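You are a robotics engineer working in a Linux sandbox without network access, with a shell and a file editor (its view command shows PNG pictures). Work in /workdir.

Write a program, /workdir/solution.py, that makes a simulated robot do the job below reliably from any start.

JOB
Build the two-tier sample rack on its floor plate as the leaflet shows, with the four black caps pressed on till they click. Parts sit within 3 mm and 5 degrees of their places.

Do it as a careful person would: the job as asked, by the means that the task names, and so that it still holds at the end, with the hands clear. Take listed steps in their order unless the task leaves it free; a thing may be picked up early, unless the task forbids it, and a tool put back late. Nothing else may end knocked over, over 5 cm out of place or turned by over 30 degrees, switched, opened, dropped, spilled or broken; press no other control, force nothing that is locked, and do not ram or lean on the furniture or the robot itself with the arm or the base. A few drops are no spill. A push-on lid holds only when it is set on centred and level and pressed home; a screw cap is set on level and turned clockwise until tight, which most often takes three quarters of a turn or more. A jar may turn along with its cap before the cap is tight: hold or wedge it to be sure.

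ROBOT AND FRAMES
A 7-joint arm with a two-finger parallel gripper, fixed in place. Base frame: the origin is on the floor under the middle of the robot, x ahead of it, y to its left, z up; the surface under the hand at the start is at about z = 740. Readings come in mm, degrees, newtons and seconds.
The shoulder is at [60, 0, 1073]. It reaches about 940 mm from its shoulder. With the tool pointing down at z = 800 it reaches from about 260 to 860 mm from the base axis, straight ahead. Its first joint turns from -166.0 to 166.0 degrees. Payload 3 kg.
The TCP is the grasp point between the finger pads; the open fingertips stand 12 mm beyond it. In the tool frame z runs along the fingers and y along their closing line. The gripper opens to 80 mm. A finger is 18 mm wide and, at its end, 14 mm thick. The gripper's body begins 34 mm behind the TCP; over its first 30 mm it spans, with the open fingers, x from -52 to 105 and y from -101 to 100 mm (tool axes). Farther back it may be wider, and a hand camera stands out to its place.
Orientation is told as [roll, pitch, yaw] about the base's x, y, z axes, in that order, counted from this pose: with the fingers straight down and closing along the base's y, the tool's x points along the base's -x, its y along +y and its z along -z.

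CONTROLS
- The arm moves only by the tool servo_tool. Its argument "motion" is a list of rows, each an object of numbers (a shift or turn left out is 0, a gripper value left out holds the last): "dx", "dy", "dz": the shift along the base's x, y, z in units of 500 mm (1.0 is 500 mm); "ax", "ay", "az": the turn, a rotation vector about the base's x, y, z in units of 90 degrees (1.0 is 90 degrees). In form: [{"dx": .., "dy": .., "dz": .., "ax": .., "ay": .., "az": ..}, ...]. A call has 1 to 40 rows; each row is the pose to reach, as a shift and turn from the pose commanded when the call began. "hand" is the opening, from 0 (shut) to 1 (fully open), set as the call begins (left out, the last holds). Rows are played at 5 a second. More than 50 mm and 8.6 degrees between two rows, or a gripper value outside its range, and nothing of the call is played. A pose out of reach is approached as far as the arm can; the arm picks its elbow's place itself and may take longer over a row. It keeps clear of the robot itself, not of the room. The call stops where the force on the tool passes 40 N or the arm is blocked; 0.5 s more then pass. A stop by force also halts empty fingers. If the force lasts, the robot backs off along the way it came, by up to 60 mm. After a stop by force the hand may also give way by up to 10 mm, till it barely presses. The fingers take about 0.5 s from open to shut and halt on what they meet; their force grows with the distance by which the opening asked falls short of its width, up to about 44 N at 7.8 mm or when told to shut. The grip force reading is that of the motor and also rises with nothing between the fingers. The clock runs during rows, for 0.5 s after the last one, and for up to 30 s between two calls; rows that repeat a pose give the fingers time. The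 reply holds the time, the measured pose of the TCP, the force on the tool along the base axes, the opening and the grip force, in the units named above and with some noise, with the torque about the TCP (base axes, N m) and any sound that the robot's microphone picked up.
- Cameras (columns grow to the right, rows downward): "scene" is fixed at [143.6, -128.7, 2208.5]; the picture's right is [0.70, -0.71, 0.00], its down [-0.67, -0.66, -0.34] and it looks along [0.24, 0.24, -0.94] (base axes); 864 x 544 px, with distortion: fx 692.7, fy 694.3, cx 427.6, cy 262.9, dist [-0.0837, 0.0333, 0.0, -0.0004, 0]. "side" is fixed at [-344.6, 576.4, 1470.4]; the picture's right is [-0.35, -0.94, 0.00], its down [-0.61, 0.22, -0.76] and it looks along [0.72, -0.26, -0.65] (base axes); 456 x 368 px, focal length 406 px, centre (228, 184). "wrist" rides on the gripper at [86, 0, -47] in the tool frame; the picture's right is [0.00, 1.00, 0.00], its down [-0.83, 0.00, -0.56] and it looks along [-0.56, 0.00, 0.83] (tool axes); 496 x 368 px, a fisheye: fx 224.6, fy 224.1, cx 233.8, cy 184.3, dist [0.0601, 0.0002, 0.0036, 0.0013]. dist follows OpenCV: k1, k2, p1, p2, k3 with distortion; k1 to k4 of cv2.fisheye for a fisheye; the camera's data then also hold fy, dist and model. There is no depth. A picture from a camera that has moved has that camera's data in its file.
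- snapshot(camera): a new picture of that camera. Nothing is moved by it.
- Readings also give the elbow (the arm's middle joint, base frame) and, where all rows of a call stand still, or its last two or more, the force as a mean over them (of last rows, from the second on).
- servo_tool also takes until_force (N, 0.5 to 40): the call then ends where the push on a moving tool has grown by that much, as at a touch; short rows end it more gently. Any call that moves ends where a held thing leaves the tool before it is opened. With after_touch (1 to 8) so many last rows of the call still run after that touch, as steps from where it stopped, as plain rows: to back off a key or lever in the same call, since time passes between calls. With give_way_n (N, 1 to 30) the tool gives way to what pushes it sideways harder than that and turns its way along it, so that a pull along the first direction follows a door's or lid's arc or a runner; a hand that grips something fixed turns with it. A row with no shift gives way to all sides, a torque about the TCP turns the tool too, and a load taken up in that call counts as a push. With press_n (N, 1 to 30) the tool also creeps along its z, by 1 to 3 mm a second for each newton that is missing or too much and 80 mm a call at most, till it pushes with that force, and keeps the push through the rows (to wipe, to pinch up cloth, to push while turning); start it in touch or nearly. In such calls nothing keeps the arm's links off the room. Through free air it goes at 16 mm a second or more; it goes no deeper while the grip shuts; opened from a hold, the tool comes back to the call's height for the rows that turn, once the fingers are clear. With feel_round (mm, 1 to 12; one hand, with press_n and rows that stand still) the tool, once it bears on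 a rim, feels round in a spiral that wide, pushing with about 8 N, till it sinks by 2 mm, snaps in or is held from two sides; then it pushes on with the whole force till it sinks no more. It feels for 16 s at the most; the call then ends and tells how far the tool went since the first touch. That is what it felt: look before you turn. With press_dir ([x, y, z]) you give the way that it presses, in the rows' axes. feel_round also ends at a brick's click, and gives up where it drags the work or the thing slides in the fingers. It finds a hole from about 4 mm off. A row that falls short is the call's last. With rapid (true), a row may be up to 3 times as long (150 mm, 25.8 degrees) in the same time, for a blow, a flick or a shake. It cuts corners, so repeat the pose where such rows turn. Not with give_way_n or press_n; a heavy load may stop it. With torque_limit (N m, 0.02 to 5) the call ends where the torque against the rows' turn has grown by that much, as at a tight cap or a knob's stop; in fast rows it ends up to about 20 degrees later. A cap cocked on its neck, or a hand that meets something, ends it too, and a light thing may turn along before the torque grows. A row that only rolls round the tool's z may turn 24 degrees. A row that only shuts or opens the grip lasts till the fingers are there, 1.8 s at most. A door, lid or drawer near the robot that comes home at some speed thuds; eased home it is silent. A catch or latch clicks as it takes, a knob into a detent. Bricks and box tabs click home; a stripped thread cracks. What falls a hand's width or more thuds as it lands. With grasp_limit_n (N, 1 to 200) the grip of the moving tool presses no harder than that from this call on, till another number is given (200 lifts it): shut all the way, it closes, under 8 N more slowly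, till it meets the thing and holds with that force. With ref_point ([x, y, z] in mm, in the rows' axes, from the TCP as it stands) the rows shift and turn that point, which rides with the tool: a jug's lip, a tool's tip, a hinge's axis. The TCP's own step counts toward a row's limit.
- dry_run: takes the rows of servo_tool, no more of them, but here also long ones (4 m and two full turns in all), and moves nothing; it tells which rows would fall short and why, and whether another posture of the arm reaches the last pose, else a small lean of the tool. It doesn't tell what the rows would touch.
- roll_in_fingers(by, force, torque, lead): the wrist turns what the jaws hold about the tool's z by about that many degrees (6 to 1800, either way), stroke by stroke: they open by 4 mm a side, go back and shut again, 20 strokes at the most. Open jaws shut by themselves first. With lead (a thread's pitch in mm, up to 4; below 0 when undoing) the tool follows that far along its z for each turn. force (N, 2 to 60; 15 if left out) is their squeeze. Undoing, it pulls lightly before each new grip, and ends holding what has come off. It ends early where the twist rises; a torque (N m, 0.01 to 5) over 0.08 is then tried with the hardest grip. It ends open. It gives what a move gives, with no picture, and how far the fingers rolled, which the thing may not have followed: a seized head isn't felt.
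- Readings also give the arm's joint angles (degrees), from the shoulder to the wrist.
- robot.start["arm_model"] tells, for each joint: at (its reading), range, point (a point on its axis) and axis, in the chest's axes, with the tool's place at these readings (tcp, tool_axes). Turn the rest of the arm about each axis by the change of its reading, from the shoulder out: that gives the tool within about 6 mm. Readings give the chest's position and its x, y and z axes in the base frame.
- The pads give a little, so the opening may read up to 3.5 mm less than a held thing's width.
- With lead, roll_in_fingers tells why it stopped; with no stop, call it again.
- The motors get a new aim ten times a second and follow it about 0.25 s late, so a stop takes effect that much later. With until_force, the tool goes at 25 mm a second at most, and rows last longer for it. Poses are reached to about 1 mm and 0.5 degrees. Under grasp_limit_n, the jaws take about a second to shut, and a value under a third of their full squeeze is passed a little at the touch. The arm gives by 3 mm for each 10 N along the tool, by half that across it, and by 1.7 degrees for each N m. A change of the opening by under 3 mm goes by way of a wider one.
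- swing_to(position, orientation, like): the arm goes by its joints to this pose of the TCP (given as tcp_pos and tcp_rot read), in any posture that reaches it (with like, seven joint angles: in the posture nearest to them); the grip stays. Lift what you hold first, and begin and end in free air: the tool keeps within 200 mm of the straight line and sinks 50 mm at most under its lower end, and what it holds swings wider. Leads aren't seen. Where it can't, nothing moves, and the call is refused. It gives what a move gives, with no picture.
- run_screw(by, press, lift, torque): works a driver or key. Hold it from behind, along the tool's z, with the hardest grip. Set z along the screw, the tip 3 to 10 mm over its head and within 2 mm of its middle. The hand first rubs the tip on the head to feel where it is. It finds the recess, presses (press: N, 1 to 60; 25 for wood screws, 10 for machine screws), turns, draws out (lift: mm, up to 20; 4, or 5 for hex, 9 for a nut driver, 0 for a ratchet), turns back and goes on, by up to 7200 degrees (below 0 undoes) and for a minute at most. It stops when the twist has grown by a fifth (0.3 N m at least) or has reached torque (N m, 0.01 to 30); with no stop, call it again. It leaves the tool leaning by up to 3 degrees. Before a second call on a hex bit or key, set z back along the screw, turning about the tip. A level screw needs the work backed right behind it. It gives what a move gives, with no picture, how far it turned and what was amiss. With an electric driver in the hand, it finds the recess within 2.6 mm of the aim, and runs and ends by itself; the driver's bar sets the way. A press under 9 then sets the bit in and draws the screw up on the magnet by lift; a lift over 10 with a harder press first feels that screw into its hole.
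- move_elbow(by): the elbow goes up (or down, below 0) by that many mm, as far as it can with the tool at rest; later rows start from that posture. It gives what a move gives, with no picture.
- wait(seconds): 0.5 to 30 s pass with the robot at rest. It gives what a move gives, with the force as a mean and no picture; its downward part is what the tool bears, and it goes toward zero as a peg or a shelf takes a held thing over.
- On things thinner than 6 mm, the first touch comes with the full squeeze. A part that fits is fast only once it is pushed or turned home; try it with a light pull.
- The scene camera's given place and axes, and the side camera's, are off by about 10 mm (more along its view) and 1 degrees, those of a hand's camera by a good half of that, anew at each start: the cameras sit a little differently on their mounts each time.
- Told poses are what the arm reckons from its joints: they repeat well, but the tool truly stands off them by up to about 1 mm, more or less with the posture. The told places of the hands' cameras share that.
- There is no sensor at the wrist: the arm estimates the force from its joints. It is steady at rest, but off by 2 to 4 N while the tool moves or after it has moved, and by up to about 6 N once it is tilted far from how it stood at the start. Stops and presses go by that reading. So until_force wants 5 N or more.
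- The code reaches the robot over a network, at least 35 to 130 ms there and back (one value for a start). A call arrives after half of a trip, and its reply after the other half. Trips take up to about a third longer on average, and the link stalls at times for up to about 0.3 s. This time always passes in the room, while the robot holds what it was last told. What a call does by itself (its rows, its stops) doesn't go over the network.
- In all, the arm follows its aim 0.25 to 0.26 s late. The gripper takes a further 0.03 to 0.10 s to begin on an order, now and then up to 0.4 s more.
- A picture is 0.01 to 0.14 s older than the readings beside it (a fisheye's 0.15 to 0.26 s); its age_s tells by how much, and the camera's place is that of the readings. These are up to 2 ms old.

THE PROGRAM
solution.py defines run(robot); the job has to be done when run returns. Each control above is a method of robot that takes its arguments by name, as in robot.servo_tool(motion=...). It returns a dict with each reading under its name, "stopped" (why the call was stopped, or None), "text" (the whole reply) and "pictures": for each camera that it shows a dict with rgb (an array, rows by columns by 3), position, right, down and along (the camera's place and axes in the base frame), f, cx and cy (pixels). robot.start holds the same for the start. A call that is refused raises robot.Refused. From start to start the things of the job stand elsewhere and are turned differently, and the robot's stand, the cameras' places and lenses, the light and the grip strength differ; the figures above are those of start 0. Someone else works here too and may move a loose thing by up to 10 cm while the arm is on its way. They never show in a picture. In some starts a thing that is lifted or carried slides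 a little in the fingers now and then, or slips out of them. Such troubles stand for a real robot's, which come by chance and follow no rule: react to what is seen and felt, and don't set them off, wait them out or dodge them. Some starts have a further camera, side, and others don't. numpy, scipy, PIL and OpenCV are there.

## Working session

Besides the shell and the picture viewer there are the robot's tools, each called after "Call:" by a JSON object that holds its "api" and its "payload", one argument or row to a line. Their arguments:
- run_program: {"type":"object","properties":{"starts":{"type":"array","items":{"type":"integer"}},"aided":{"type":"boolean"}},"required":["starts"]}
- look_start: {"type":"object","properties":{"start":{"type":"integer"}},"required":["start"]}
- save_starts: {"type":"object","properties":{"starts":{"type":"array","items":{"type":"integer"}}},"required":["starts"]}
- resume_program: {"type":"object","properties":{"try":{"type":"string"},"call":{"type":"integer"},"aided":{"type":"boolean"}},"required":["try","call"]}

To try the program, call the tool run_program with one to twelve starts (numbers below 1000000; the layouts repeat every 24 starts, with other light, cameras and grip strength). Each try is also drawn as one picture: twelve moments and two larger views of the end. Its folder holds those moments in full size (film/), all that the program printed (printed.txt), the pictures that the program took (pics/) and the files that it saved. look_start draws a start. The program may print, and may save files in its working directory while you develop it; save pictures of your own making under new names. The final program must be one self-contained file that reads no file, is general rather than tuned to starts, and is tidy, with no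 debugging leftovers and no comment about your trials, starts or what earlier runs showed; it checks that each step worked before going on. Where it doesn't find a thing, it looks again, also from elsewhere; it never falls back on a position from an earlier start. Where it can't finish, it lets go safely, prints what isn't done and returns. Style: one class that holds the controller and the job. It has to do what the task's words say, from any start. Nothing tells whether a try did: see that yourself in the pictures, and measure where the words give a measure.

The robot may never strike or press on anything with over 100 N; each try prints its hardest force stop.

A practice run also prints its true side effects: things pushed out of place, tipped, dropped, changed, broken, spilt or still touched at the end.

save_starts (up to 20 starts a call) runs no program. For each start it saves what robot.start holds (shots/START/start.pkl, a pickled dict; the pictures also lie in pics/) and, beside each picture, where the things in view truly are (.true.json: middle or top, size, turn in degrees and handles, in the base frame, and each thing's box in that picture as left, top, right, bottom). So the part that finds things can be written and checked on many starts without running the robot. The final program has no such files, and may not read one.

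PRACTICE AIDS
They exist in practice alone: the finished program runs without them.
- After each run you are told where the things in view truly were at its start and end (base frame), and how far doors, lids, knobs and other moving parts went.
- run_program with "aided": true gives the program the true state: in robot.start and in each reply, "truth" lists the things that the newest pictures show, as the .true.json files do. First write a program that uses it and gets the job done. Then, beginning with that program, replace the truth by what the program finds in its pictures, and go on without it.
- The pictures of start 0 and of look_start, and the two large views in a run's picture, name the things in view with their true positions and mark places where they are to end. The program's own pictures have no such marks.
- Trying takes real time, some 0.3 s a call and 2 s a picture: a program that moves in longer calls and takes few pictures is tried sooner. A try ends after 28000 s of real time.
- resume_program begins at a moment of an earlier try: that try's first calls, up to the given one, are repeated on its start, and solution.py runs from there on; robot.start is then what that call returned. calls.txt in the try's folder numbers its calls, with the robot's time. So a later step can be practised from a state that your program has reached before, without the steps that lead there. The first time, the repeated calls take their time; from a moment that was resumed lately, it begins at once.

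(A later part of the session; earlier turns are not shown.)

View /workdir/v/a.png

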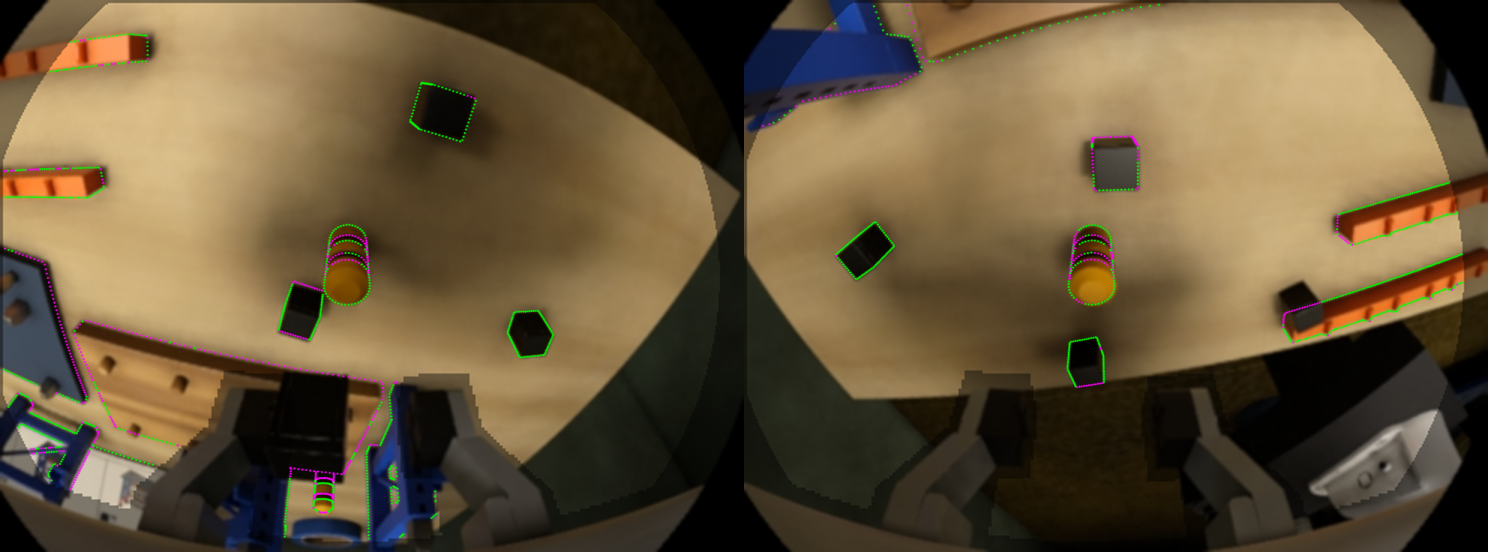

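```bash
cd /workdir && ls && cat build.sh && wc -l src/*.py
```

```text
__pycache__
build.sh
cal.pkl
col.pkl
crop.py
crop2.py
dev.py
dims.py
dims2.py
dims3.py
ed.py
ev.py
lf.py
lg.sh
mont.py
pics
pv.py
runs
sc20.pkl
shots
show.py
solution.py
src
src_v1
src_v2
start0
t1.py
t10.py
t11.py
t12.py
t13.py
t14.py
t15.py
t16.py
t2.py
t3.py
t4.py
t5.py
t5.sh
t6.py
t7.py
t8.py
t9.py
tr.py
v
x1.py
x2.py
x3.py
x4.py
x5.py
x6.py
x7.py
x8.py
x9.py
xcap.py
xl.py
#!/bin/bash
# build.sh -> dev build; build.sh final -> strips DEV lines
cd /workdir; cat src/*.py > solution.py
if [ "$1" = final ]; then python3 - <<'P'
import re
s=''.join(l for l in open('solution.py') if not l.rstrip().endswith('# DEV'))
s=s.replace('      RackBuilder(robot).build()','    RackBuilder(robot).build()')
s=re.sub(r'\n{4,}','\n\n\n',s);s=re.sub(r'\n\n\n(    \S)',r'\n\n\1',s).rstrip()+'\n'
open('solution.py','w').write(s)
P
fi
if [ "$1" = dev ]; then printf '%s\n' "$2" >> solution.py; fi
python3 -m py_compile solution.py && wc -l solution.py
  163 src/a_geom.py
  114 src/b_parts.py
   62 src/c_view.py
   34 src/d_colour.py
  117 src/e_fit.py
  265 src/f_find.py
  341 src/g_plan.py
  772 src/h_job.py
   23 src/i_dev.py
 1891 total
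```

```bash
cd /workdir && cat src/h_job.py
```

```text
# ---------------------------------------------------------------- the job

def rack_places():
    """The leaflet's steps, part by part: the kind of the part and its pose on the plate."""
    places = [('bollard', shift(x, PIN_Y, PLATE_TOP)) for x in (-POST_X, POST_X)]
    for z in (PLATE_TOP, PLATE_TOP + TIER):
        places += [('frame', shift(-POST_X, RACK_Y, z)), ('frame', shift(POST_X, RACK_Y, z) @ turn(0, 0, 180))]
        places += [('beam', shift(0, RACK_Y + y, z + POCKET_FLOOR)) for y in (POST_Y, -POST_Y)]
        places += [('bar', shift(x, RACK_Y, z + POCKET_FLOOR + 4.5)) for x in (0, -SLOT_PITCH, SLOT_PITCH)]
    return places + [('cap', shift(x, RACK_Y + y, PLATE_TOP + 2 * TIER))
                     for x in (-POST_X, POST_X) for y in (-POST_Y, POST_Y)]


def suits(thing, number):
    """Whether a part is of the right sort for this place: the frames that latch a cap belong in the upper tier."""
    return thing.kind != 'frame' or thing.latches == (PLACES[number][1][2, 3] > TIER)


def on_rail(seat):
    """The pose of a cap that is turned as on this seat, but stands on the middle of the frame's top rail."""
    return shift(*(0, 0, RAIL_TOP) - seat[:3, 3]) @ seat


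PLACES = rack_places()
CAP_SEATS = [seat for y in (-POST_Y, POST_Y) for seat in like_poses('cap', shift(0, y, TIER))]
ROW_KEYS, STILL = ('dx', 'dy', 'dz', 'ax', 'ay', 'az'), [np.zeros(6)] * 3
# How far over its place a part hangs clear of the rack, and where it enters its guides.
CLEAR = {'bollard': 40, 'frame': 35, 'beam': 62, 'bar': 50, 'cap': 35}
ENTRY = {'bollard': 29, 'frame': 25, 'beam': 35, 'bar': 19, 'cap': 25}
# How far off its place a part may be seen, and how far over it it may be felt, and still be home.
SEEN_HOME, FELT_HOME = 4.5, 7.5
HOVER, CAP_PRESS = 80.0, 25.0
# The frames look alike, but only two have spigots that latch a cap. On those, a cap rests this far over home
# till it is pressed.
LATCH_HEIGHT = 1.3
# How many actions may pass without a further part being built in, and how many of them a setback counts for.
PATIENCE, SETBACK = 70, 5


class RackBuilder:
    """Drives the arm and builds the rack. An action that goes wrong raises RuntimeError and is made good."""

    def __init__(self, robot):
        self.robot, self.reading = robot, robot.start
        picture = robot.start['pictures']['wrist']
        self.lens, self.mount = make_lens(picture), np.eye(4)
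        self.camera = inverse(self.tool) @ camera_pose(picture)
        self.things, self.lost = [], [make_thing(kind, np.eye(4)) for kind in Counter(KIT).elements()]
        self.plate, self.holder, self.bench, self.clutter = None, None, None, None
        self.held, self.in_hand, self.grip_width = None, None, 0.0
        self.focus, self.tried, self.rounds, self.clicked = None, [], 0, False

    def log(self, *words):  # DEV
        print('%4.0f' % self.reading['time'], *[np.round(w, 2 if np.ndim(w) == 0 else 1).tolist() if isinstance(w, (float, np.ndarray, np.floating)) else w for w in words], file=LOG, flush=True)  # DEV

    # ------------------------------------------------------------ what is known

    def bodies(self, *without):
        return [(SHAPES[kind], pose) for thing in all_but(self.things, without) for kind, pose in members(thing)]

    def loose(self, *kinds):
        return [thing for thing in self.things if thing.kind in (kinds or KIT) and thing.place is None]

    def built(self):
        return [thing for thing in self.things if thing.place is not None]

    def open_places(self):
        filled = [(kind, inverse(self.plate.pose) @ pose) for thing in self.built() for kind, pose in members(thing)]
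        return [number for number, (wanted, place) in enumerate(PLACES)
                if not any(kind == wanted and pose_gap(kind, pose, place) < SEEN_HOME for kind, pose in filled)]

    def missing(self):
        return Counter(thing.kind for thing in self.lost)

    def add(self, kind, pose):
        """Takes note of a thing that is found. A part is the nearest of those that were lost."""
        thing = min((thing for thing in self.lost if thing.kind == kind),
                    key=lambda thing: pose_gap(kind, thing.pose, pose), default=make_thing(kind, pose))
        if pose_gap(kind, thing.pose, pose) > 30 and not thing.caps:
            thing.latches = None
        thing.pose, thing.place, thing.seen_closely = pose, None, False
        self.things, self.lost = self.things + [thing], all_but(self.lost, [thing])
        return thing

    def forget(self, *things):
        self.things, self.lost = all_but(self.things, things), self.lost + list(things)

    def join(self, frame, cap):
        """A cap that has clicked is part of its frame from now on."""
        frame.caps.append(inverse(frame.pose) @ cap.pose)
        frame.latches, self.things = True, all_but(self.things, [cap])

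    def unsorted_frames(self):
        """The loose frames of which it isn't known whether they latch a cap. Two of one sort tell the rest."""
        frames = [thing for thing in self.things if thing.kind == 'frame']
        for sort, frame in product((True, False), frames):
            if frame.latches is None and sum(other.latches is sort for other in frames) == 2:
                frame.latches = not sort
        return [frame for frame in self.loose('frame') if frame.latches is None]

    def rack_distance(self, thing):
        """How far a part's middle lies outside the rack's posts."""
        local = apply(inverse(self.plate.pose), middle_of(thing))
        return norm(np.maximum(abs(local[:2] - (0, RACK_Y)) - (POST_X, POST_Y), 0))

    # ------------------------------------------------------------ moving

    @property
    def tool(self):
        return tool_pose(self.reading)

    def note(self, reading):
        """Takes in the robot's reply, and checks that a held part is still there."""
        way = np.subtract(reading['tcp_pos'], self.reading['tcp_pos'])
        self.reading = reading
        self.clicked |= 'snap' in reading['text'].partition('heard')[2]
        dev_reading(self)  # DEV
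        if self.held:
            self.held.pose = self.tool @ self.in_hand
            if reading['width'] < self.grip_width - 5:
                lost, self.held = self.held, None
                self.forget(lost)
                self.focus, self.tried = middle_of(lost) - unit(way) * min(norm(way), 110), []
                raise RuntimeError(f'a {lost.kind} slipped out of the fingers')

    def servo(self, steps, **options):
        """Plays rows, each a shift and a turn from where the tool is."""
        rows = [dict(zip(ROW_KEYS, map(float, np.divide(step, (500, 500, 500, 90, 90, 90))))) for step in steps]
        self.note(self.robot.servo_tool(motion=rows, **options))

    def move(self, poses, stride=45, rest=2, **options):
        """Goes through these poses. False where a touch stopped it."""
        while poses:
            start = self.tool
            poses = spaced(start, poses, stride)
            batch = list(takewhile(lambda pose: norm(turn_between(start, pose)) < 150, poses[:38]))
            poses = poses[len(batch):]
            batch += [] if poses else batch[-1:] * rest
            self.servo([np.r_[pose[:3, 3] - start[:3, 3], turn_between(start, pose)] for pose in batch], **options)
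            if self.reading['stopped']:
                return False
            if 'out of reach' in self.reading['text'] and not is_near(self.tool, batch[-1], 3, 2):
                raise RuntimeError('a pose was out of reach')
        return True

    def set_hand(self, opening):
        self.servo(STILL, hand=float(opening / 80))

    def carried(self):
        """Points of the open hand and of what it holds, in the tool frame."""
        points = hand_shape(80).points[::3]
        return np.vstack([points, apply(self.in_hand, SHAPES[self.held.kind].points[::3])]) if self.held else points

    def raised(self, pose, way=UP):
        """The pose, moved this way till it is clear of everything, and brought within reach."""
        heights, carried = height_map(self.things, self.held), self.carried()
        for _ in range(2):
            pose = shift(*way * lift_needed(heights, into_reach(pose), carried) / way[2]) @ pose
        return into_reach(shift(0, 0, lift_needed(heights, into_reach(pose), carried)) @ pose)

    def travel(self, goal, **options):
        dev_drop(self, route(self.tool, goal, height_map(self.things, self.held), self.carried()))  # DEV
        if not self.move(route(self.tool, goal, height_map(self.things, self.held), self.carried()), **options):
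            self.focus = self.tool[:3, 3]
            raise RuntimeError('the hand was stopped on its way')

    def hover(self, pose, way=UP, **options):
        """Travels as near to a pose as is clear of everything."""
        self.travel(self.raised(pose, way), **options)
        self.right_elbow()

    def right_elbow(self):
        """The arm lets its elbow drift aside; this brings it back on top, in steps so small that the tool stays put."""
        start, arm, goal = self.reading, posture(self.tool), joint_angles(self.tool)
        aside = abs((start['elbow'] - SHOULDER) @ unit(np.cross(UP, arm.wrist)))
        if arm.bend > 15 and (aside > 30 or abs(start['joint angles'][2]) > 40):
            with suppress(self.robot.Refused):
                for angles in np.linspace(start['joint angles'], goal, int(aside / 80) + 2)[1:]:
                    self.note(self.robot.swing_to(position=start['tcp_pos'], orientation=start['tcp_rot'],
                                                  like=angles.tolist()))
            self.log('swung', aside, 'to', (self.reading['elbow'] - SHOULDER) @ unit(np.cross(UP, arm.wrist)), self.reading['joint angles'], 'in', self.reading['time'] - start['time'])  # DEV

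    # ------------------------------------------------------------ seeing

    def look(self, margin=5):
        shot = self.robot.snapshot(camera='wrist')
        picture = shot['pictures']['wrist']
        dev_picture(self, picture, shot)  # DEV
        clear = clear_of_hand(self.lens, self.camera @ self.mount, self.reading['width'], margin)
        return make_view(picture, self.lens, camera_pose(picture) @ self.mount, clear)

    def look_from(self, poses, margin=5):
        views = []
        for pose in poses:
            self.hover(pose, unit(UP - 2 * (pose @ self.camera)[:3, 2]), hand=1.0)
            views.append(self.look(margin))
        return views

    def look_at(self, spot, stations, margin=5):
        """Pictures of a spot from these stations: each a side, a slope and a distance."""
        return self.look_from([viewpoint(self.camera, spot, *station) for station in stations], margin)

    def overview(self, spot, margin=5):
        """Pictures of the whole bench round this spot, from higher than anything on it."""
        bearing = heading(spot - SHOULDER) + 12 * self.next_round()
        inner = [from_polar(390, bearing + side, 1040, 0, 10) for side in (56, 28, 0, -28, -56)]
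        outer = [from_polar(620, bearing + side, 1050, -10, 3, 70) for side in (-62, -36, -10, 16, 42)]
        return self.look_from(inner + outer, margin)

    def next_round(self):
        """0, 1 and -1 in turn, so that one round of pictures is not taken from where the last one was."""
        self.rounds += 1
        return self.rounds % 3 - 1

    def survey(self):
        """Finds the plate, checks the camera's mount against it, and then finds everything else."""
        lenses = [(picture, make_lens(picture)) for picture in self.robot.start['pictures'].values()]
        views = [make_view(picture, lens, camera_pose(picture), lens.field) for picture, lens in lenses]
        rough = (self.plate.pose if self.plate else find_board(views, 'plate', (400, 0), 700))[:3, 3]
        self.things, self.mount = [], np.eye(4)
        views = self.overview(rough, 14)
        self.lens.bench = bench_tone([view.rgb for view in views])
        for view in views:
            view.colours = classify(view.rgb, self.lens.bench)
        self.plate = self.add('plate', find_board(views, 'plate', rough, 400))
        middle = self.plate.pose[:3, 3]
        leaflet = self.add('leaflet', find_board(views, 'leaflet', middle, 600))
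        views += self.look_at(middle, [(90, 56, 290), (165, 75, 270), (80, 80, 235), (0, 50, 280), (0, 82, 230),
                                       (-85, 60, 290)], 14)
        self.mount, self.plate.pose = fit_mount(views, label_forward(views, self.plate.pose))
        self.log('mount', self.mount[:3, 3], turn_between(np.eye(4), self.mount), 'plate', self.plate.pose[:3, 3], heading(self.plate.pose[:3, 0]), 'q', fit(views, SHAPES['plate'], self.plate.pose, LEVEL, reaches=())[1])  # DEV
        if fit(views, SHAPES['plate'], self.plate.pose, LEVEL, reaches=())[1] < SURE['plate']:
            raise RuntimeError('the floor plate was not found')
        self.holder = self.add('holder', find_board(views, 'holder', middle, 600))
        for thing in leaflet, self.holder:
            thing.pose = fit(views, SHAPES[thing.kind], thing.pose, LEVEL, self.bodies(thing), (10, 6, 4, 3, 2))[0]
        self.bench = find_bench(views, middle)
        self.find_missing(views, middle, 720, 148)
        self.clutter = find_clutter(views, self.bench, self.bodies())

    def find_missing(self, views, centre, radius, height):
        if self.missing():
            space = carve(views, centre, radius, height, self.bench)
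            for thing in self.things:
                for member in members(thing):
                    clear_space(space, *member)
            for kind in KIT:
                for pose in find(views, space, kind, self.missing()[kind], self.bodies()):
                    self.add(kind, pose)
                    if self.clutter is not None or tilt(pose) > 15: self.log('found', kind, pose[:3, 3], tilt(pose), 'rack', self.rack_distance(self.things[-1]))  # DEV
        self.log('missing', dict(self.missing()))  # DEV

    def refit(self, views, thing):
        """Updates a loose part's pose. False where the views don't show a part there."""
        level = len(views) == 1 or abs(thing.pose[2, :3]).max() > 0.99999
        pose, quality = fit(views, SHAPES[thing.kind], thing.pose, LEVEL if level else (4, 4, 1, 1, 1, 3),
                            self.bodies(thing), (12, 8, 5, 3, 2) if len(views) == 1 else (6, 4, 3, 2))
        if len(views) == 1 or quality < SURE[thing.kind]: self.log('refit', thing.kind, thing.place, pose[:3, 3], 'by', pose_gap(thing.kind, pose, thing.pose), 'q', quality)  # DEV
        if quality < 0.85 * SURE[thing.kind]:
            return False
        if thing.place is None:
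            thing.pose = pose
        return pose_gap(thing.kind, pose, thing.pose) < SEEN_HOME

    def refit_rack(self, views, guess=np.eye(4), reaches=(8, 4, 2)):
        """Updates the pose of the plate and of all that is built on it. False where the views don't show it."""
        rack = [self.plate] + self.built()
        bodies = [(SHAPES[kind], guess @ pose) for thing in rack for kind, pose in members(thing)]
< truncated lines 269-475 >
...r('a cap is not felt in its place')
        else:
            for thing in self.built():
                thing.latches = bool(thing.caps) or None
            raise RuntimeError('a cap did not click')

    def feel_latch(self, frame, place):
        """Slips the held cap onto a spigot of a loose frame, too lightly to click, and gives how far over home it rests.

        The frame's top rail serves as the gauge for that height.
        """
        self.travel(self.holding_at(frame.pose @ place, CLEAR['cap']))
        self.focus = middle_of(frame)
        self.line_up(frame, place)
        rail = frame.pose @ on_rail(place)
        self.move([self.holding_at(rail, CLEAR['cap']), self.holding_at(rail, 9)], 12)
        self.move([self.holding_at(rail, -4)], 1, 0, until_force=5)
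        self.servo([(0, 0, -1.5, 0, 0, 0)] * 2)
        home = self.tool[2, 3] + TIER - RAIL_TOP
        self.log('rail', self.height_over(rail), self.reading['contact_force'])  # DEV
        self.in_hand = inverse(self.tool) @ shift(0, 0, -self.height_over(rail)) @ self.held.pose
        self.move([self.holding_at(rail, CLEAR['cap'])], 12, 0)
        self.enter(frame, place, 7.0)
        self.move([shift(0, 0, home + 3 - self.tool[2, 3]) @ self.tool], 1)
        aim = self.tool[2, 3]
        while self.tool[2, 3] - aim < 1.7 and aim > home - 3 and not self.clicked:
            self.servo([(0, 0, -0.5, 0, 0, 0)] * 2)
            aim -= 0.5
            self.log('  aim', aim - home, self.tool[2, 3] - home, self.reading['contact_force'])  # DEV
        return self.tool[2, 3] - home

    def try_cap_on(self, frame):
        """Finds out with the held cap whether a frame latches it, if the hand has room there."""
        def has_room(place):
            return all(hand_room(self.holding_at(frame.pose @ pose), self.grip_width + RELEASE, around) > 2
                       for pose in (place, on_rail(place)))

        around = obstacles(self.bodies(self.held))
        place = next(filter(has_room, self.easiest(frame.pose, CAP_SEATS)), None)
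        for _ in range(2):
            if place is not None and frame.latches is None:
                height = self.feel_latch(frame, place)
                self.log('LATCH', height, self.clicked, frame.pose[:3, 3])  # DEV
                if self.clicked:
                    cap = self.let_go()
                    cap.pose, self.clicked = frame.pose @ place, False
                    self.join(frame, cap)
                    return
                if 0.15 < abs(height - LATCH_HEIGHT / 2) < 1.1:
                    frame.latches = bool(height > LATCH_HEIGHT / 2)
                self.move([shift(0, 0, CLEAR['cap']) @ self.tool], 4, 0)

    # ------------------------------------------------------------ getting at parts

    def free_spots(self, thing, count=3):
        """Places on the bench, the best first, where a part would lie freely and within easy reach."""
        others = [other for other in self.things if other is not thing]
        points = [apply(other.pose, SHAPES[other.kind].points[::4]) for other in others]
        tall = [own for own, other in zip(points, others) if other.kind in ('plate', 'frame', 'leaflet')]
        spots = ground_grid(self.plate.pose[:3, 3], 640, BENCH_Z)[::4, ::4].reshape(-1, 3)
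        size, radius = SHAPES[thing.kind].radius, norm(spots[:, :2] - SHOULDER[:2])
        gaps = [cKDTree(np.vstack(group)[:, :2]).query(spots[:, :2])[0] for group in (points + [self.clutter], tall)]
        spare = np.min([gaps[0] - max(size, 35), gaps[1] - 130, inside_by(self.bench, spots) - size - 60,
                        radius - 340, 700 - radius], axis=0)
        chosen = []
        for _ in range(count):
            chosen.append(spots[spare.argmax()])
            spare[norm(spots - chosen[-1]) < 70] = -np.inf
        return chosen

    def plan_aside(self, thing, *ignored):
        bodies = self.bodies(thing, *ignored)
        if not is_covered(thing.kind, thing.pose, bodies):
            plans = (plan_aside(thing.kind, thing.pose, self.free_spots(thing, count), bodies, self.tried)
                     for count in (2, 6))
            return next(filter(None, plans), None)
        return None

    def put_aside(self, thing):
        """Moves a part to a free spot, and turns it toward upright. False where the hand can't get at it."""
        plan = self.plan_aside(thing)
        self.log('aside', thing.kind, thing.place, plan and plan.end[:3, 3], plan and tilt(plan.end))  # DEV
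        if not plan:
            return False
        touched = [other for other in all_but(self.loose() + self.built(), [thing])
                   if thing.place is None and gap_between(thing, other) < 3]
        self.pick(thing, plan)
        self.set_down(plan.end)
        if touched:
            self.look_around(middle_of(touched[0]))
        return True

    def drag(self, thing):
        """Draws a flat part toward easy reach under the tips of the shut fingers. False where that is no help."""
        tool, pull = plan_drag(thing.kind, thing.pose, self.bodies(thing), self.tried)
        if tool is None:
            return False
        self.log('DRAG', thing.kind, polar(tool), pull)  # DEV
        tool = self.approach(thing, tool, 0)
        if not self.move([tool @ shift(0, 0, -25), shift(0, 0, 6) @ tool], 5, 0, until_force=10):
            raise RuntimeError(f'the hand met something over a {thing.kind}')
        self.move([shift(0, 0, -4) @ tool], 2, 0, until_force=5)
        before = self.tool[:2, 3]
        self.servo(np.outer(np.linspace(0, 1, 21), np.r_[pull, 0, 0, 0, 0]), press_n=7, press_dir=[0, 0, -1])
        thing.pose = shift(*self.tool[:2, 3] - before) @ thing.pose
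        self.move([shift(0, 0, 40) @ self.tool], 10, 0)
        self.look_around(middle_of(thing))
        return True

    def unblock(self, thing):
        """Puts aside a loose part that keeps the hand from this one. False where there is none."""
        near = [other for other in self.loose() if other is not thing and gap_between(thing, other) < 100]
        if not self.plan_aside(thing, *near):
            return False
        near.sort(key=lambda other: (not self.plan_aside(thing, other), gap_between(thing, other)))
        return any(map(self.put_aside, near))

    def dismantle(self):
        """Takes a part of the latest step out of the rack again. False where that can't be done."""
        parts = sorted(self.built(), key=lambda thing: -thing.place)
        return any(map(self.put_aside, takewhile(lambda thing: thing.kind == parts[0].kind, parts)))

    def dig_out(self, thing):
        """Takes a part out of the rack where the rack keeps the hand from this one."""
        return bool(self.plan_aside(thing, *self.built(), *self.loose())) and self.dismantle()

    def free(self, things):
        """Does one thing toward having one of these parts upright and easy to take. False where nothing helps."""
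        return any(way(thing) for way in (self.put_aside, self.drag, self.unblock, self.dig_out) for thing in things)

    def lies_on_plate(self, thing):
        local = apply(inverse(self.plate.pose) @ thing.pose, SHAPES[thing.kind].points)
        return (abs(local[:, :2]) < (130, 82)).all(1).any()

    def is_stray(self, thing, kind, target):
        """Whether a loose part lies on the plate, has fallen over, or is shut in once such a part is at the target."""
        if self.lies_on_plate(thing) or (tilt(thing.pose) > 15 and (thing.kind != 'frame' or kind == 'frame')):
            return True
        if self.rack_distance(thing) > 180:
            return False
        beside = plan_lift(thing.kind, thing.pose, self.bodies(*self.loose()) + [(SHAPES[kind], target)])
        alone = plan_lift(thing.kind, thing.pose, self.bodies(*self.loose(), *self.built()))
        return bool(alone) and (not beside or beside.cost > alone.cost + 1.5)

    # ------------------------------------------------------------ the steps

    def choose(self, things, ends):
        """The part to bring to one of the ends, and the plan for it. Those that lie near the rack go first."""
        choices = [(thing, plan_transfer(thing.kind, thing.pose, ends, self.bodies(thing), self.tried, exact=True))
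                   for thing in things if not is_covered(thing.kind, thing.pose, self.bodies(thing))]
        return min((choice for choice in choices if choice[1]), default=(None, None),
                   key=lambda choice: choice[1].cost + ramp(self.rack_distance(choice[0]), 0, 250))

    def get_at(self, kind, things):
        """Does one thing toward having one of these parts, or another of their kind, ready to take."""
        if self.free(things):
            return
        if things and not self.missing()[kind]:
            self.focus = middle_of(things[0])
            self.forget(things[0])
            raise RuntimeError(f'no {kind} can be got at')
        self.comb_bench(kind)

    def sort_frames(self):
        """Does one thing toward knowing which frames latch a cap, and so belong in the upper tier."""
        frames = self.unsorted_frames()
        if self.free(sorted((frame for frame in frames if tilt(frame.pose) > 3), key=lambda frame: -tilt(frame.pose))):
            return
        frames = [frame for frame in frames if tilt(frame.pose) <= 3] or frames
        cap, plan = self.choose(self.loose('cap'), [frame.pose @ seat for frame in frames for seat in CAP_SEATS])
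        if not plan:
            self.get_at('cap', self.loose('cap'))
            return
        self.pick(cap, plan)
        for frame in frames:
            if self.held and DEV.mode: self.try_cap_on(frame); continue  # DEV
            if self.held and self.unsorted_frames():
                self.try_cap_on(frame)
        self.clear_hand()
        if all(frame.latches is None for frame in frames):
            self.free(frames[self.next_round() % len(frames):])

    def adopt(self):
        """Counts the loose parts that sit in open places to the rack. A cap is pressed home instead."""
        for number in self.open_places():
            kind, target = PLACES[number][0], self.plate.pose @ PLACES[number][1]
            for thing in self.loose(kind):
                if pose_gap(kind, thing.pose, target) < SEEN_HOME:
                    thing.pose, self.tried = target, []
                    if kind != 'cap':
                        thing.place = number
                    elif not self.is_misbuilt():
                        self.press_cap(thing)

    def is_misbuilt(self):
        """Whether a frame may be in the wrong tier, or a part is lacking under those of a later step."""
        first = self.open_places()[0]
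        self.unsorted_frames()
        return any(not suits(thing, thing.place) or (thing.place > first and thing.kind != PLACES[first][0])
                   for thing in self.built())

    def advance(self, number):
        """Does one thing toward filling this place."""
        kind, target = PLACES[number][0], self.plate.pose @ PLACES[number][1]
        if self.is_misbuilt() and (self.free([thing for thing in self.loose() if self.lies_on_plate(thing)])
                                   or self.dismantle()):
            return
        if kind == 'frame' and self.unsorted_frames():
            self.sort_frames()
            return
        things = [thing for thing in self.loose(kind) if suits(thing, number)]
        thing, plan = self.choose(things, like_poses(kind, target))
        if self.free([other for other in all_but(self.loose(), [thing]) if self.is_stray(other, kind, target)]):
            return
        if plan:
            place = inverse(self.plate.pose) @ plan.end
            self.pick(thing, plan)
            self.insert(place)
        else:
            self.get_at(kind, things)

    def inspect(self):
        """Looks from three sides whether the parts are still in their places."""
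        middle = apply(self.plate.pose, (0, RACK_Y, 130))
        views = self.look_at(middle, [(-70, 50, 270), (0, 45, 270), (0, 80, 270), (70, 50, 270)])
        self.review(views, self.built(), middle, 300, 280)

    def clear_hand(self):
        """Sets a held part down on a free spot, and draws the hand clear."""
        if self.held:
            kind, around = self.held.kind, obstacles(self.bodies(self.held))
            self.move([shift(0, 0, 20) @ self.tool], 5, 0)
            poses = self.easiest(np.eye(4), on_bench(kind, self.free_spots(self.held, 2), sum(STAGES[kind], [])))
            fitting = (pose for pose in poses if hand_room(self.holding_at(pose), self.grip_width + RELEASE, around) > 2)
            self.set_down(next(fitting, poses[0]))
        else:
            with suppress(RuntimeError):
                self.move([into_reach(self.tool @ shift(0, 0, -40), 190)], 10, 0)
        with suppress(RuntimeError):
            self.move([self.raised(self.tool)], 20, 0)
        self.right_elbow()

    def recover(self):
        """Frees the hand and looks at where the trouble was."""
        focus = self.focus
        self.clear_hand()
        if self.clutter is not None:
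            self.look_around(focus)
            self.search(self.plate.pose[:3, 3])

    def work(self):
        """Does the next thing that the job needs. True once the rack stands and is checked."""
        if self.clutter is None:
            self.survey()
            self.focus = self.holder.pose[:3, 3]
            self.search(self.focus)
        self.adopt()
        if self.open_places():
            self.advance(self.open_places()[0])
            return False
        self.inspect()
        self.adopt()
        return not self.open_places()

    def build(self):
        fewest, patience, trouble = len(PLACES), PATIENCE, None
        while patience > 0:
            try:
                if trouble:
                    self.recover()
                if self.work():
                    print('The rack is built.')
                    return
                trouble, patience = None, patience - 1
            except (RuntimeError, self.robot.Refused) as setback:
                print(f'Setback: {setback}.')
                self.log('TROUBLE', str(setback))  # DEV
                trouble, patience = setback, patience - SETBACK
            except LookupError as loss:
                print(f'Setback: {loss}.')
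                self.log('TROUBLE', str(loss))  # DEV
                patience -= PATIENCE / 2
            if len(self.open_places()) < fewest:
                fewest, patience = len(self.open_places()), PATIENCE
        with suppress(RuntimeError, self.robot.Refused):
            self.clear_hand()
        left = Counter(PLACES[number][0] for number in self.open_places())
        print('Not done:', ', '.join(f'{count} x {kind}' for kind, count in left.items()) or 'the last check')


def run(robot):
    try:  # DEV
      dev_setup()  # DEV
      RackBuilder(robot).build()
    finally:  # DEV
      dev_save()  # DEV
```

```bash
cd /workdir && sed -n 262,482p src/h_job.py
```

```text
            thing.pose = pose
        return pose_gap(thing.kind, pose, thing.pose) < SEEN_HOME

    def refit_rack(self, views, guess=np.eye(4), reaches=(8, 4, 2)):
        """Updates the pose of the plate and of all that is built on it. False where the views don't show it."""
        rack = [self.plate] + self.built()
        bodies = [(SHAPES[kind], guess @ pose) for thing in rack for kind, pose in members(thing)]
        move, quality = fit_group(views, bodies, LEVEL, self.bodies(*rack), reaches, np.eye(3), bodies[0][1][:3, 3])
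        self.log('rack by', apply(move @ guess, self.plate.pose[:3, 3]) - self.plate.pose[:3, 3], heading((move @ guess)[:3, 0]), 'q', quality)  # DEV
        if quality > SURE['plate']:
            for thing in rack:
                thing.pose = move @ guess @ thing.pose
        return quality > SURE['plate']

    def review(self, views, things, *space):
        """Checks the rack and these parts against the views, and looks for the parts that aren't where they were.

        A part of the rack stays in its place unless it is found elsewhere.
        """
        if not self.refit_rack(views):
            rough = find_board(views, 'plate', self.plate.pose[:3, 3], 320)
            rough = rough @ turn(0, 0, 180 * (rough[:3, 0] @ self.plate.pose[:3, 0] < 0))
            self.refit_rack(views, rough @ inverse(self.plate.pose), (14, 10, 6, 4, 2))
        unseen = [thing for thing in things if not self.refit(views, thing)]
        self.forget(*unseen)
        self.find_missing(views, *space)
        for thing in unseen:
            if thing.place is not None and not overlaps(thing.kind, thing.pose, self.bodies()):
                self.things, self.lost = self.things + [thing], all_but(self.lost, [thing])

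    def look_around(self, spot):
        """Looks anew at all that lies round a spot."""
        def near(things):
            return [thing for thing in things if norm((middle_of(thing) - spot)[:2]) < 200]

        spot, turned = np.r_[spot[:2], BENCH_Z + 10], 22 * self.next_round()
        stations = [(-85, 62, 280), (0, 80, 260), (0, 55, 280), (85, 62, 280), (165, 70, 270)]
        views = self.look_at(spot, [(side + turned, slope, reach) for side, slope, reach in stations])
        self.review(views, near(self.loose() + self.built()), spot, 300, 280)
        for thing in near(self.loose()):
            thing.seen_closely = True

    def search(self, spot):
        """Looks for the parts that are missing: round this spot, and then all over the bench."""
        if self.missing():
            self.look_around(spot)
        if self.missing():
            self.find_missing(self.overview(self.plate.pose[:3, 3]), self.plate.pose[:3, 3], 720, 148)

    def comb_bench(self, kind):
        """Looks closely at one patch of the bench after another till a part of this kind turns up."""
        middle = self.plate.pose[:3, 3]
        spots = apply(self.plate.pose, box(range(-520, 521, 260), range(-260, 261, 260), [0]))
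        for spot in sorted(spots[inside_by(self.bench, spots) > 0], key=lambda spot: norm(spot - middle)):
            count = self.missing()[kind]
            self.look_around(spot)
            if self.missing()[kind] < count:
                return
        raise LookupError(f'no further {kind} is to be found')

    # ------------------------------------------------------------ handling

    def approach(self, thing, tool, opening):
        """Brings the hand over a part and looks that it still lies there. Gives the tool's pose at the part."""
        on_part, over = inverse(thing.pose) @ tool, into_reach(tool @ shift(0, 0, -HOVER), 190)
        trusted, thing.seen_closely = thing.seen_closely, False
        self.focus = middle_of(thing)
        self.tried.append(tool)
        self.hover(over, -tool[:3, 2], hand=float(opening / 80))
        if not is_near(self.tool, over, 25, 5) and not self.move([over], 5, until_force=10):
            raise RuntimeError(f'the hand met something over a {thing.kind}')
        views = [self.look()]
        if not (self.refit(views, thing) if thing.place is None else self.refit_rack(views)) and not trusted:
            raise RuntimeError(f'a {thing.kind} is not where it was')
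        if hand_room(thing.pose @ on_part, opening, obstacles(self.bodies(thing))) < 0.5:
            raise RuntimeError(f'there is no room beside a {thing.kind}')
        return thing.pose @ on_part

    def pick(self, thing, plan):
        self.log('PICK', thing.kind, 'tilt', tilt(thing.pose), polar(plan.tool), 'grasp', plan.grasp.pose[:3, 3], 'open', plan.opening, 'cost', plan.cost)  # DEV
        tool = self.approach(thing, plan.tool, plan.opening)
        if not self.move([tool @ shift(0, 0, -45), tool], 5, until_force=10):
            raise RuntimeError(f'the hand met something beside a {thing.kind}')
        self.set_hand(0)
        self.log('width', self.reading['width'], 'off', apply(inverse(tool), self.tool[:3, 3]), self.reading['contact_force'])  # DEV
        if not -3.5 < self.reading['width'] - plan.grasp.width < 2:
            self.set_hand(plan.opening)
            self.forget(thing)
            raise RuntimeError(f'the fingers missed a {thing.kind}')
        self.held, self.grip_width, thing.place, self.clicked = thing, self.reading['width'], None, False
        self.in_hand = shift(*apply(inverse(self.tool), tool[:3, 3]) * (1, 0, 1)) @ inverse(plan.grasp.pose)
        self.tried.append(plan.end @ plan.grasp.pose)
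        if not self.move([shift(0, 0, 25) @ self.tool], 8, 0):
            raise RuntimeError(f'a {thing.kind} is caught')

    def holding_at(self, pose, height=0.0):
        """The tool pose that holds the part this high over a pose."""
        return shift(0, 0, height) @ pose @ inverse(self.in_hand)

    def easiest(self, base, places):
        """Those places, given on this base, to which the arm can bring the held part; the easiest first."""
        tools = np.array([self.holding_at(base @ place) for place in places])
        costs, twists = pose_costs(tools, ())
        costs += abs(twists - posture(self.tool).twist) / 400 + tilt(np.array(places)) / 15
        return [places[number] for number in np.argsort(costs) if costs[number] < np.inf]

    def height_over(self, pose):
        return self.held.pose[2, 3] - pose[2, 3]

    def refit_held(self, view):
        """Updates the pose of the part in the fingers, in which it may have sunk and, if it is long, tipped."""
        pitch = 3 if self.held.kind in ('frame', 'beam') else 0.05
        pose, quality = fit([view], SHAPES[self.held.kind], self.held.pose, (0.05, 0.3, 3, 0.05, pitch, 0.3),
                            self.bodies(self.held), (12, 8, 5, 3, 2), self.tool[:3, :3], self.tool[:3, 3])
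        change = inverse(self.tool) @ pose @ inverse(self.in_hand)  # DEV
        self.log('in hand by', change[:3, 3], turn_between(np.eye(4), change), 'q', quality)  # DEV
        if quality > 0.3:
            self.held.pose, self.in_hand = pose, inverse(self.tool) @ pose

    def let_go(self):
        """Takes the push off the part, opens the fingers a little and draws them back."""
        if self.reading['contact_force'][2] > 6:
            self.servo([(0, 0, min(3, 0.3 * (self.reading['contact_force'][2] - 4)), 0, 0, 0)])
        thing, self.held = self.held, None
        self.set_hand(self.grip_width + RELEASE)
        self.move([self.tool @ shift(0, 0, -30), into_reach(self.tool @ shift(0, 0, -70), 190)], 15)
        return thing

    def set_down(self, pose):
        """Sets the held part on the bench, and looks how it has come to rest unless it stands upright."""
        self.hover(self.holding_at(pose, 40))
        self.refit_held(self.look(2))
        if self.move([self.holding_at(pose, 30), self.holding_at(pose, 9)], 5, 0, until_force=8):
            self.move([self.holding_at(pose, -4)], 1.5, 0, until_force=5)
        height = self.height_over(pose)
        self.log('set down at', height, self.reading['contact_force'], 'tilt', tilt(pose), polar(self.tool))  # DEV
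        self.held.pose = settled(self.held.kind, pose)
        self.in_hand = inverse(self.tool) @ self.held.pose
        thing = self.let_go()
        if tilt(pose) > 20 or height > FELT_HOME:
            self.look_around(middle_of(thing))

    def line_up(self, host, place):
        """Holds the part exactly over a place on the plate or on a loose frame."""
        for _ in range(3):
            view, before = self.look(2), self.tool
            self.refit_held(view)
            if not (self.refit_rack([view]) if host is self.plate else self.refit([view], host) or host.seen_closely):
                raise RuntimeError(f'a {host.kind} is not where it was')
            self.move([self.holding_at(host.pose @ place, CLEAR[self.held.kind])], 10)
            if is_near(self.tool, before, 2.5, 1.5):
                return

    def enter(self, host, place, depth=-5.0):
        """Lowers the held part into its guides, to this height over home. On the rack, it may feel for them."""
        kind, heights = self.held.kind, []
        self.travel(self.holding_at(host.pose @ place, CLEAR[kind]))
        self.focus = middle_of(self.held)
        for _ in range(2):
            self.line_up(host, place)
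            target = host.pose @ place
            if self.move([self.holding_at(target, ENTRY[kind])], 5, until_force=8):
                self.log('entry off', (inverse(target) @ self.held.pose)[:3, 3])  # DEV
                self.move([self.holding_at(target, depth)], 2, 0, until_force=9 if host is self.plate else 5)
            self.log('seat', (inverse(target) @ self.held.pose)[:3, 3], self.reading['contact_force'])  # DEV
            if host is self.plate and FELT_HOME < self.height_over(target) < ENTRY[kind]:
                self.servo(STILL, press_n=12, feel_round=4, press_dir=[0, 0, -1])
                self.log('felt', (inverse(target) @ self.held.pose)[:3, 3], self.reading['contact_force'])  # DEV
            heights.append(self.height_over(target))
            if heights[-1] < max(FELT_HOME, depth + 3) or self.clicked:
                return
            self.move([shift(0, 0, CLEAR[kind] - heights[-1]) @ self.tool], 8)
        if kind in ('cap', 'bollard') and min(heights) > SPIGOT_HEIGHT - 3:
            self.in_hand = self.in_hand @ shift(*2 * SHAPES[kind].middle) @ turn(0, 180)
            raise RuntimeError(f'a {kind} seems to be upside down')
        raise RuntimeError(f'a {kind} did not go home')

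    def insert(self, place):
        """Sets the held part into a place on the plate, and looks that it sits there."""
        kind = self.held.kind
        self.enter(self.plate, place)
        thing = self.let_go()
        self.set_hand(80)
        view = self.look()
        self.refit_rack([view])
        target = self.plate.pose @ place
        thing.pose, quality = fit([view], SHAPES[kind], target, (1, 1, 0.01, 0.005, 0.005, 1), self.bodies(thing),
                                  (5, 3, 2))
        self.log('PLACED', kind, (inverse(target) @ thing.pose)[:3, 3], turn_between(np.eye(4), inverse(target) @ thing.pose), 'q', quality)  # DEV
        if kind == 'cap':
            thing.pose = target
        elif quality < 0.8 * SURE[kind] or pose_gap(kind, thing.pose, target) > SEEN_HOME:
            self.forget(thing)
            raise RuntimeError(f'a {kind} is not seen in its place')

    def press_cap(self, cap):
        """Presses a cap home with the tips of the shut fingers. It has to have clicked by then."""
        tool = min((pose @ shift(0, 0, CAP_HEIGHT + 13.5) @ DOWN for pose in like_poses('cap', cap.pose)),
                   key=lambda pose: strain(pose) + abs(posture(pose).twist - posture(self.tool).twist) / 90)
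        self.focus = middle_of(cap)
        self.travel(self.raised(tool), hand=0.0)
        if self.move([shift(0, 0, 6) @ tool], 5, 0, until_force=8):
            self.move([shift(0, 0, -3) @ tool], 2, 0, until_force=6)
        if self.tool[2, 3] < tool[2, 3] + FELT_HOME:
            self.servo(STILL * 4, press_n=CAP_PRESS, press_dir=[0, 0, -1])
        height = self.tool[2, 3] - tool[2, 3]
        self.log('cap pressed', height, self.reading['contact_force'], 'clicked', self.clicked)  # DEV
        self.move([shift(0, 0, 40) @ tool], 8, 0)
        if self.clicked:
            self.join(min(self.built(), key=lambda thing: gap_between(cap, thing)), cap)
            self.clicked = False
        elif abs(height) > 2:
            self.forget(cap)
            raise RuntimeError('a cap is not felt in its place')
        else:
            for thing in self.built():
                thing.latches = bool(thing.caps) or None
            raise RuntimeError('a cap did not click')

    def feel_latch(self, frame, place):
        """Slips the held cap onto a spigot of a loose frame, too lightly to click, and gives how far over home it rests.
```

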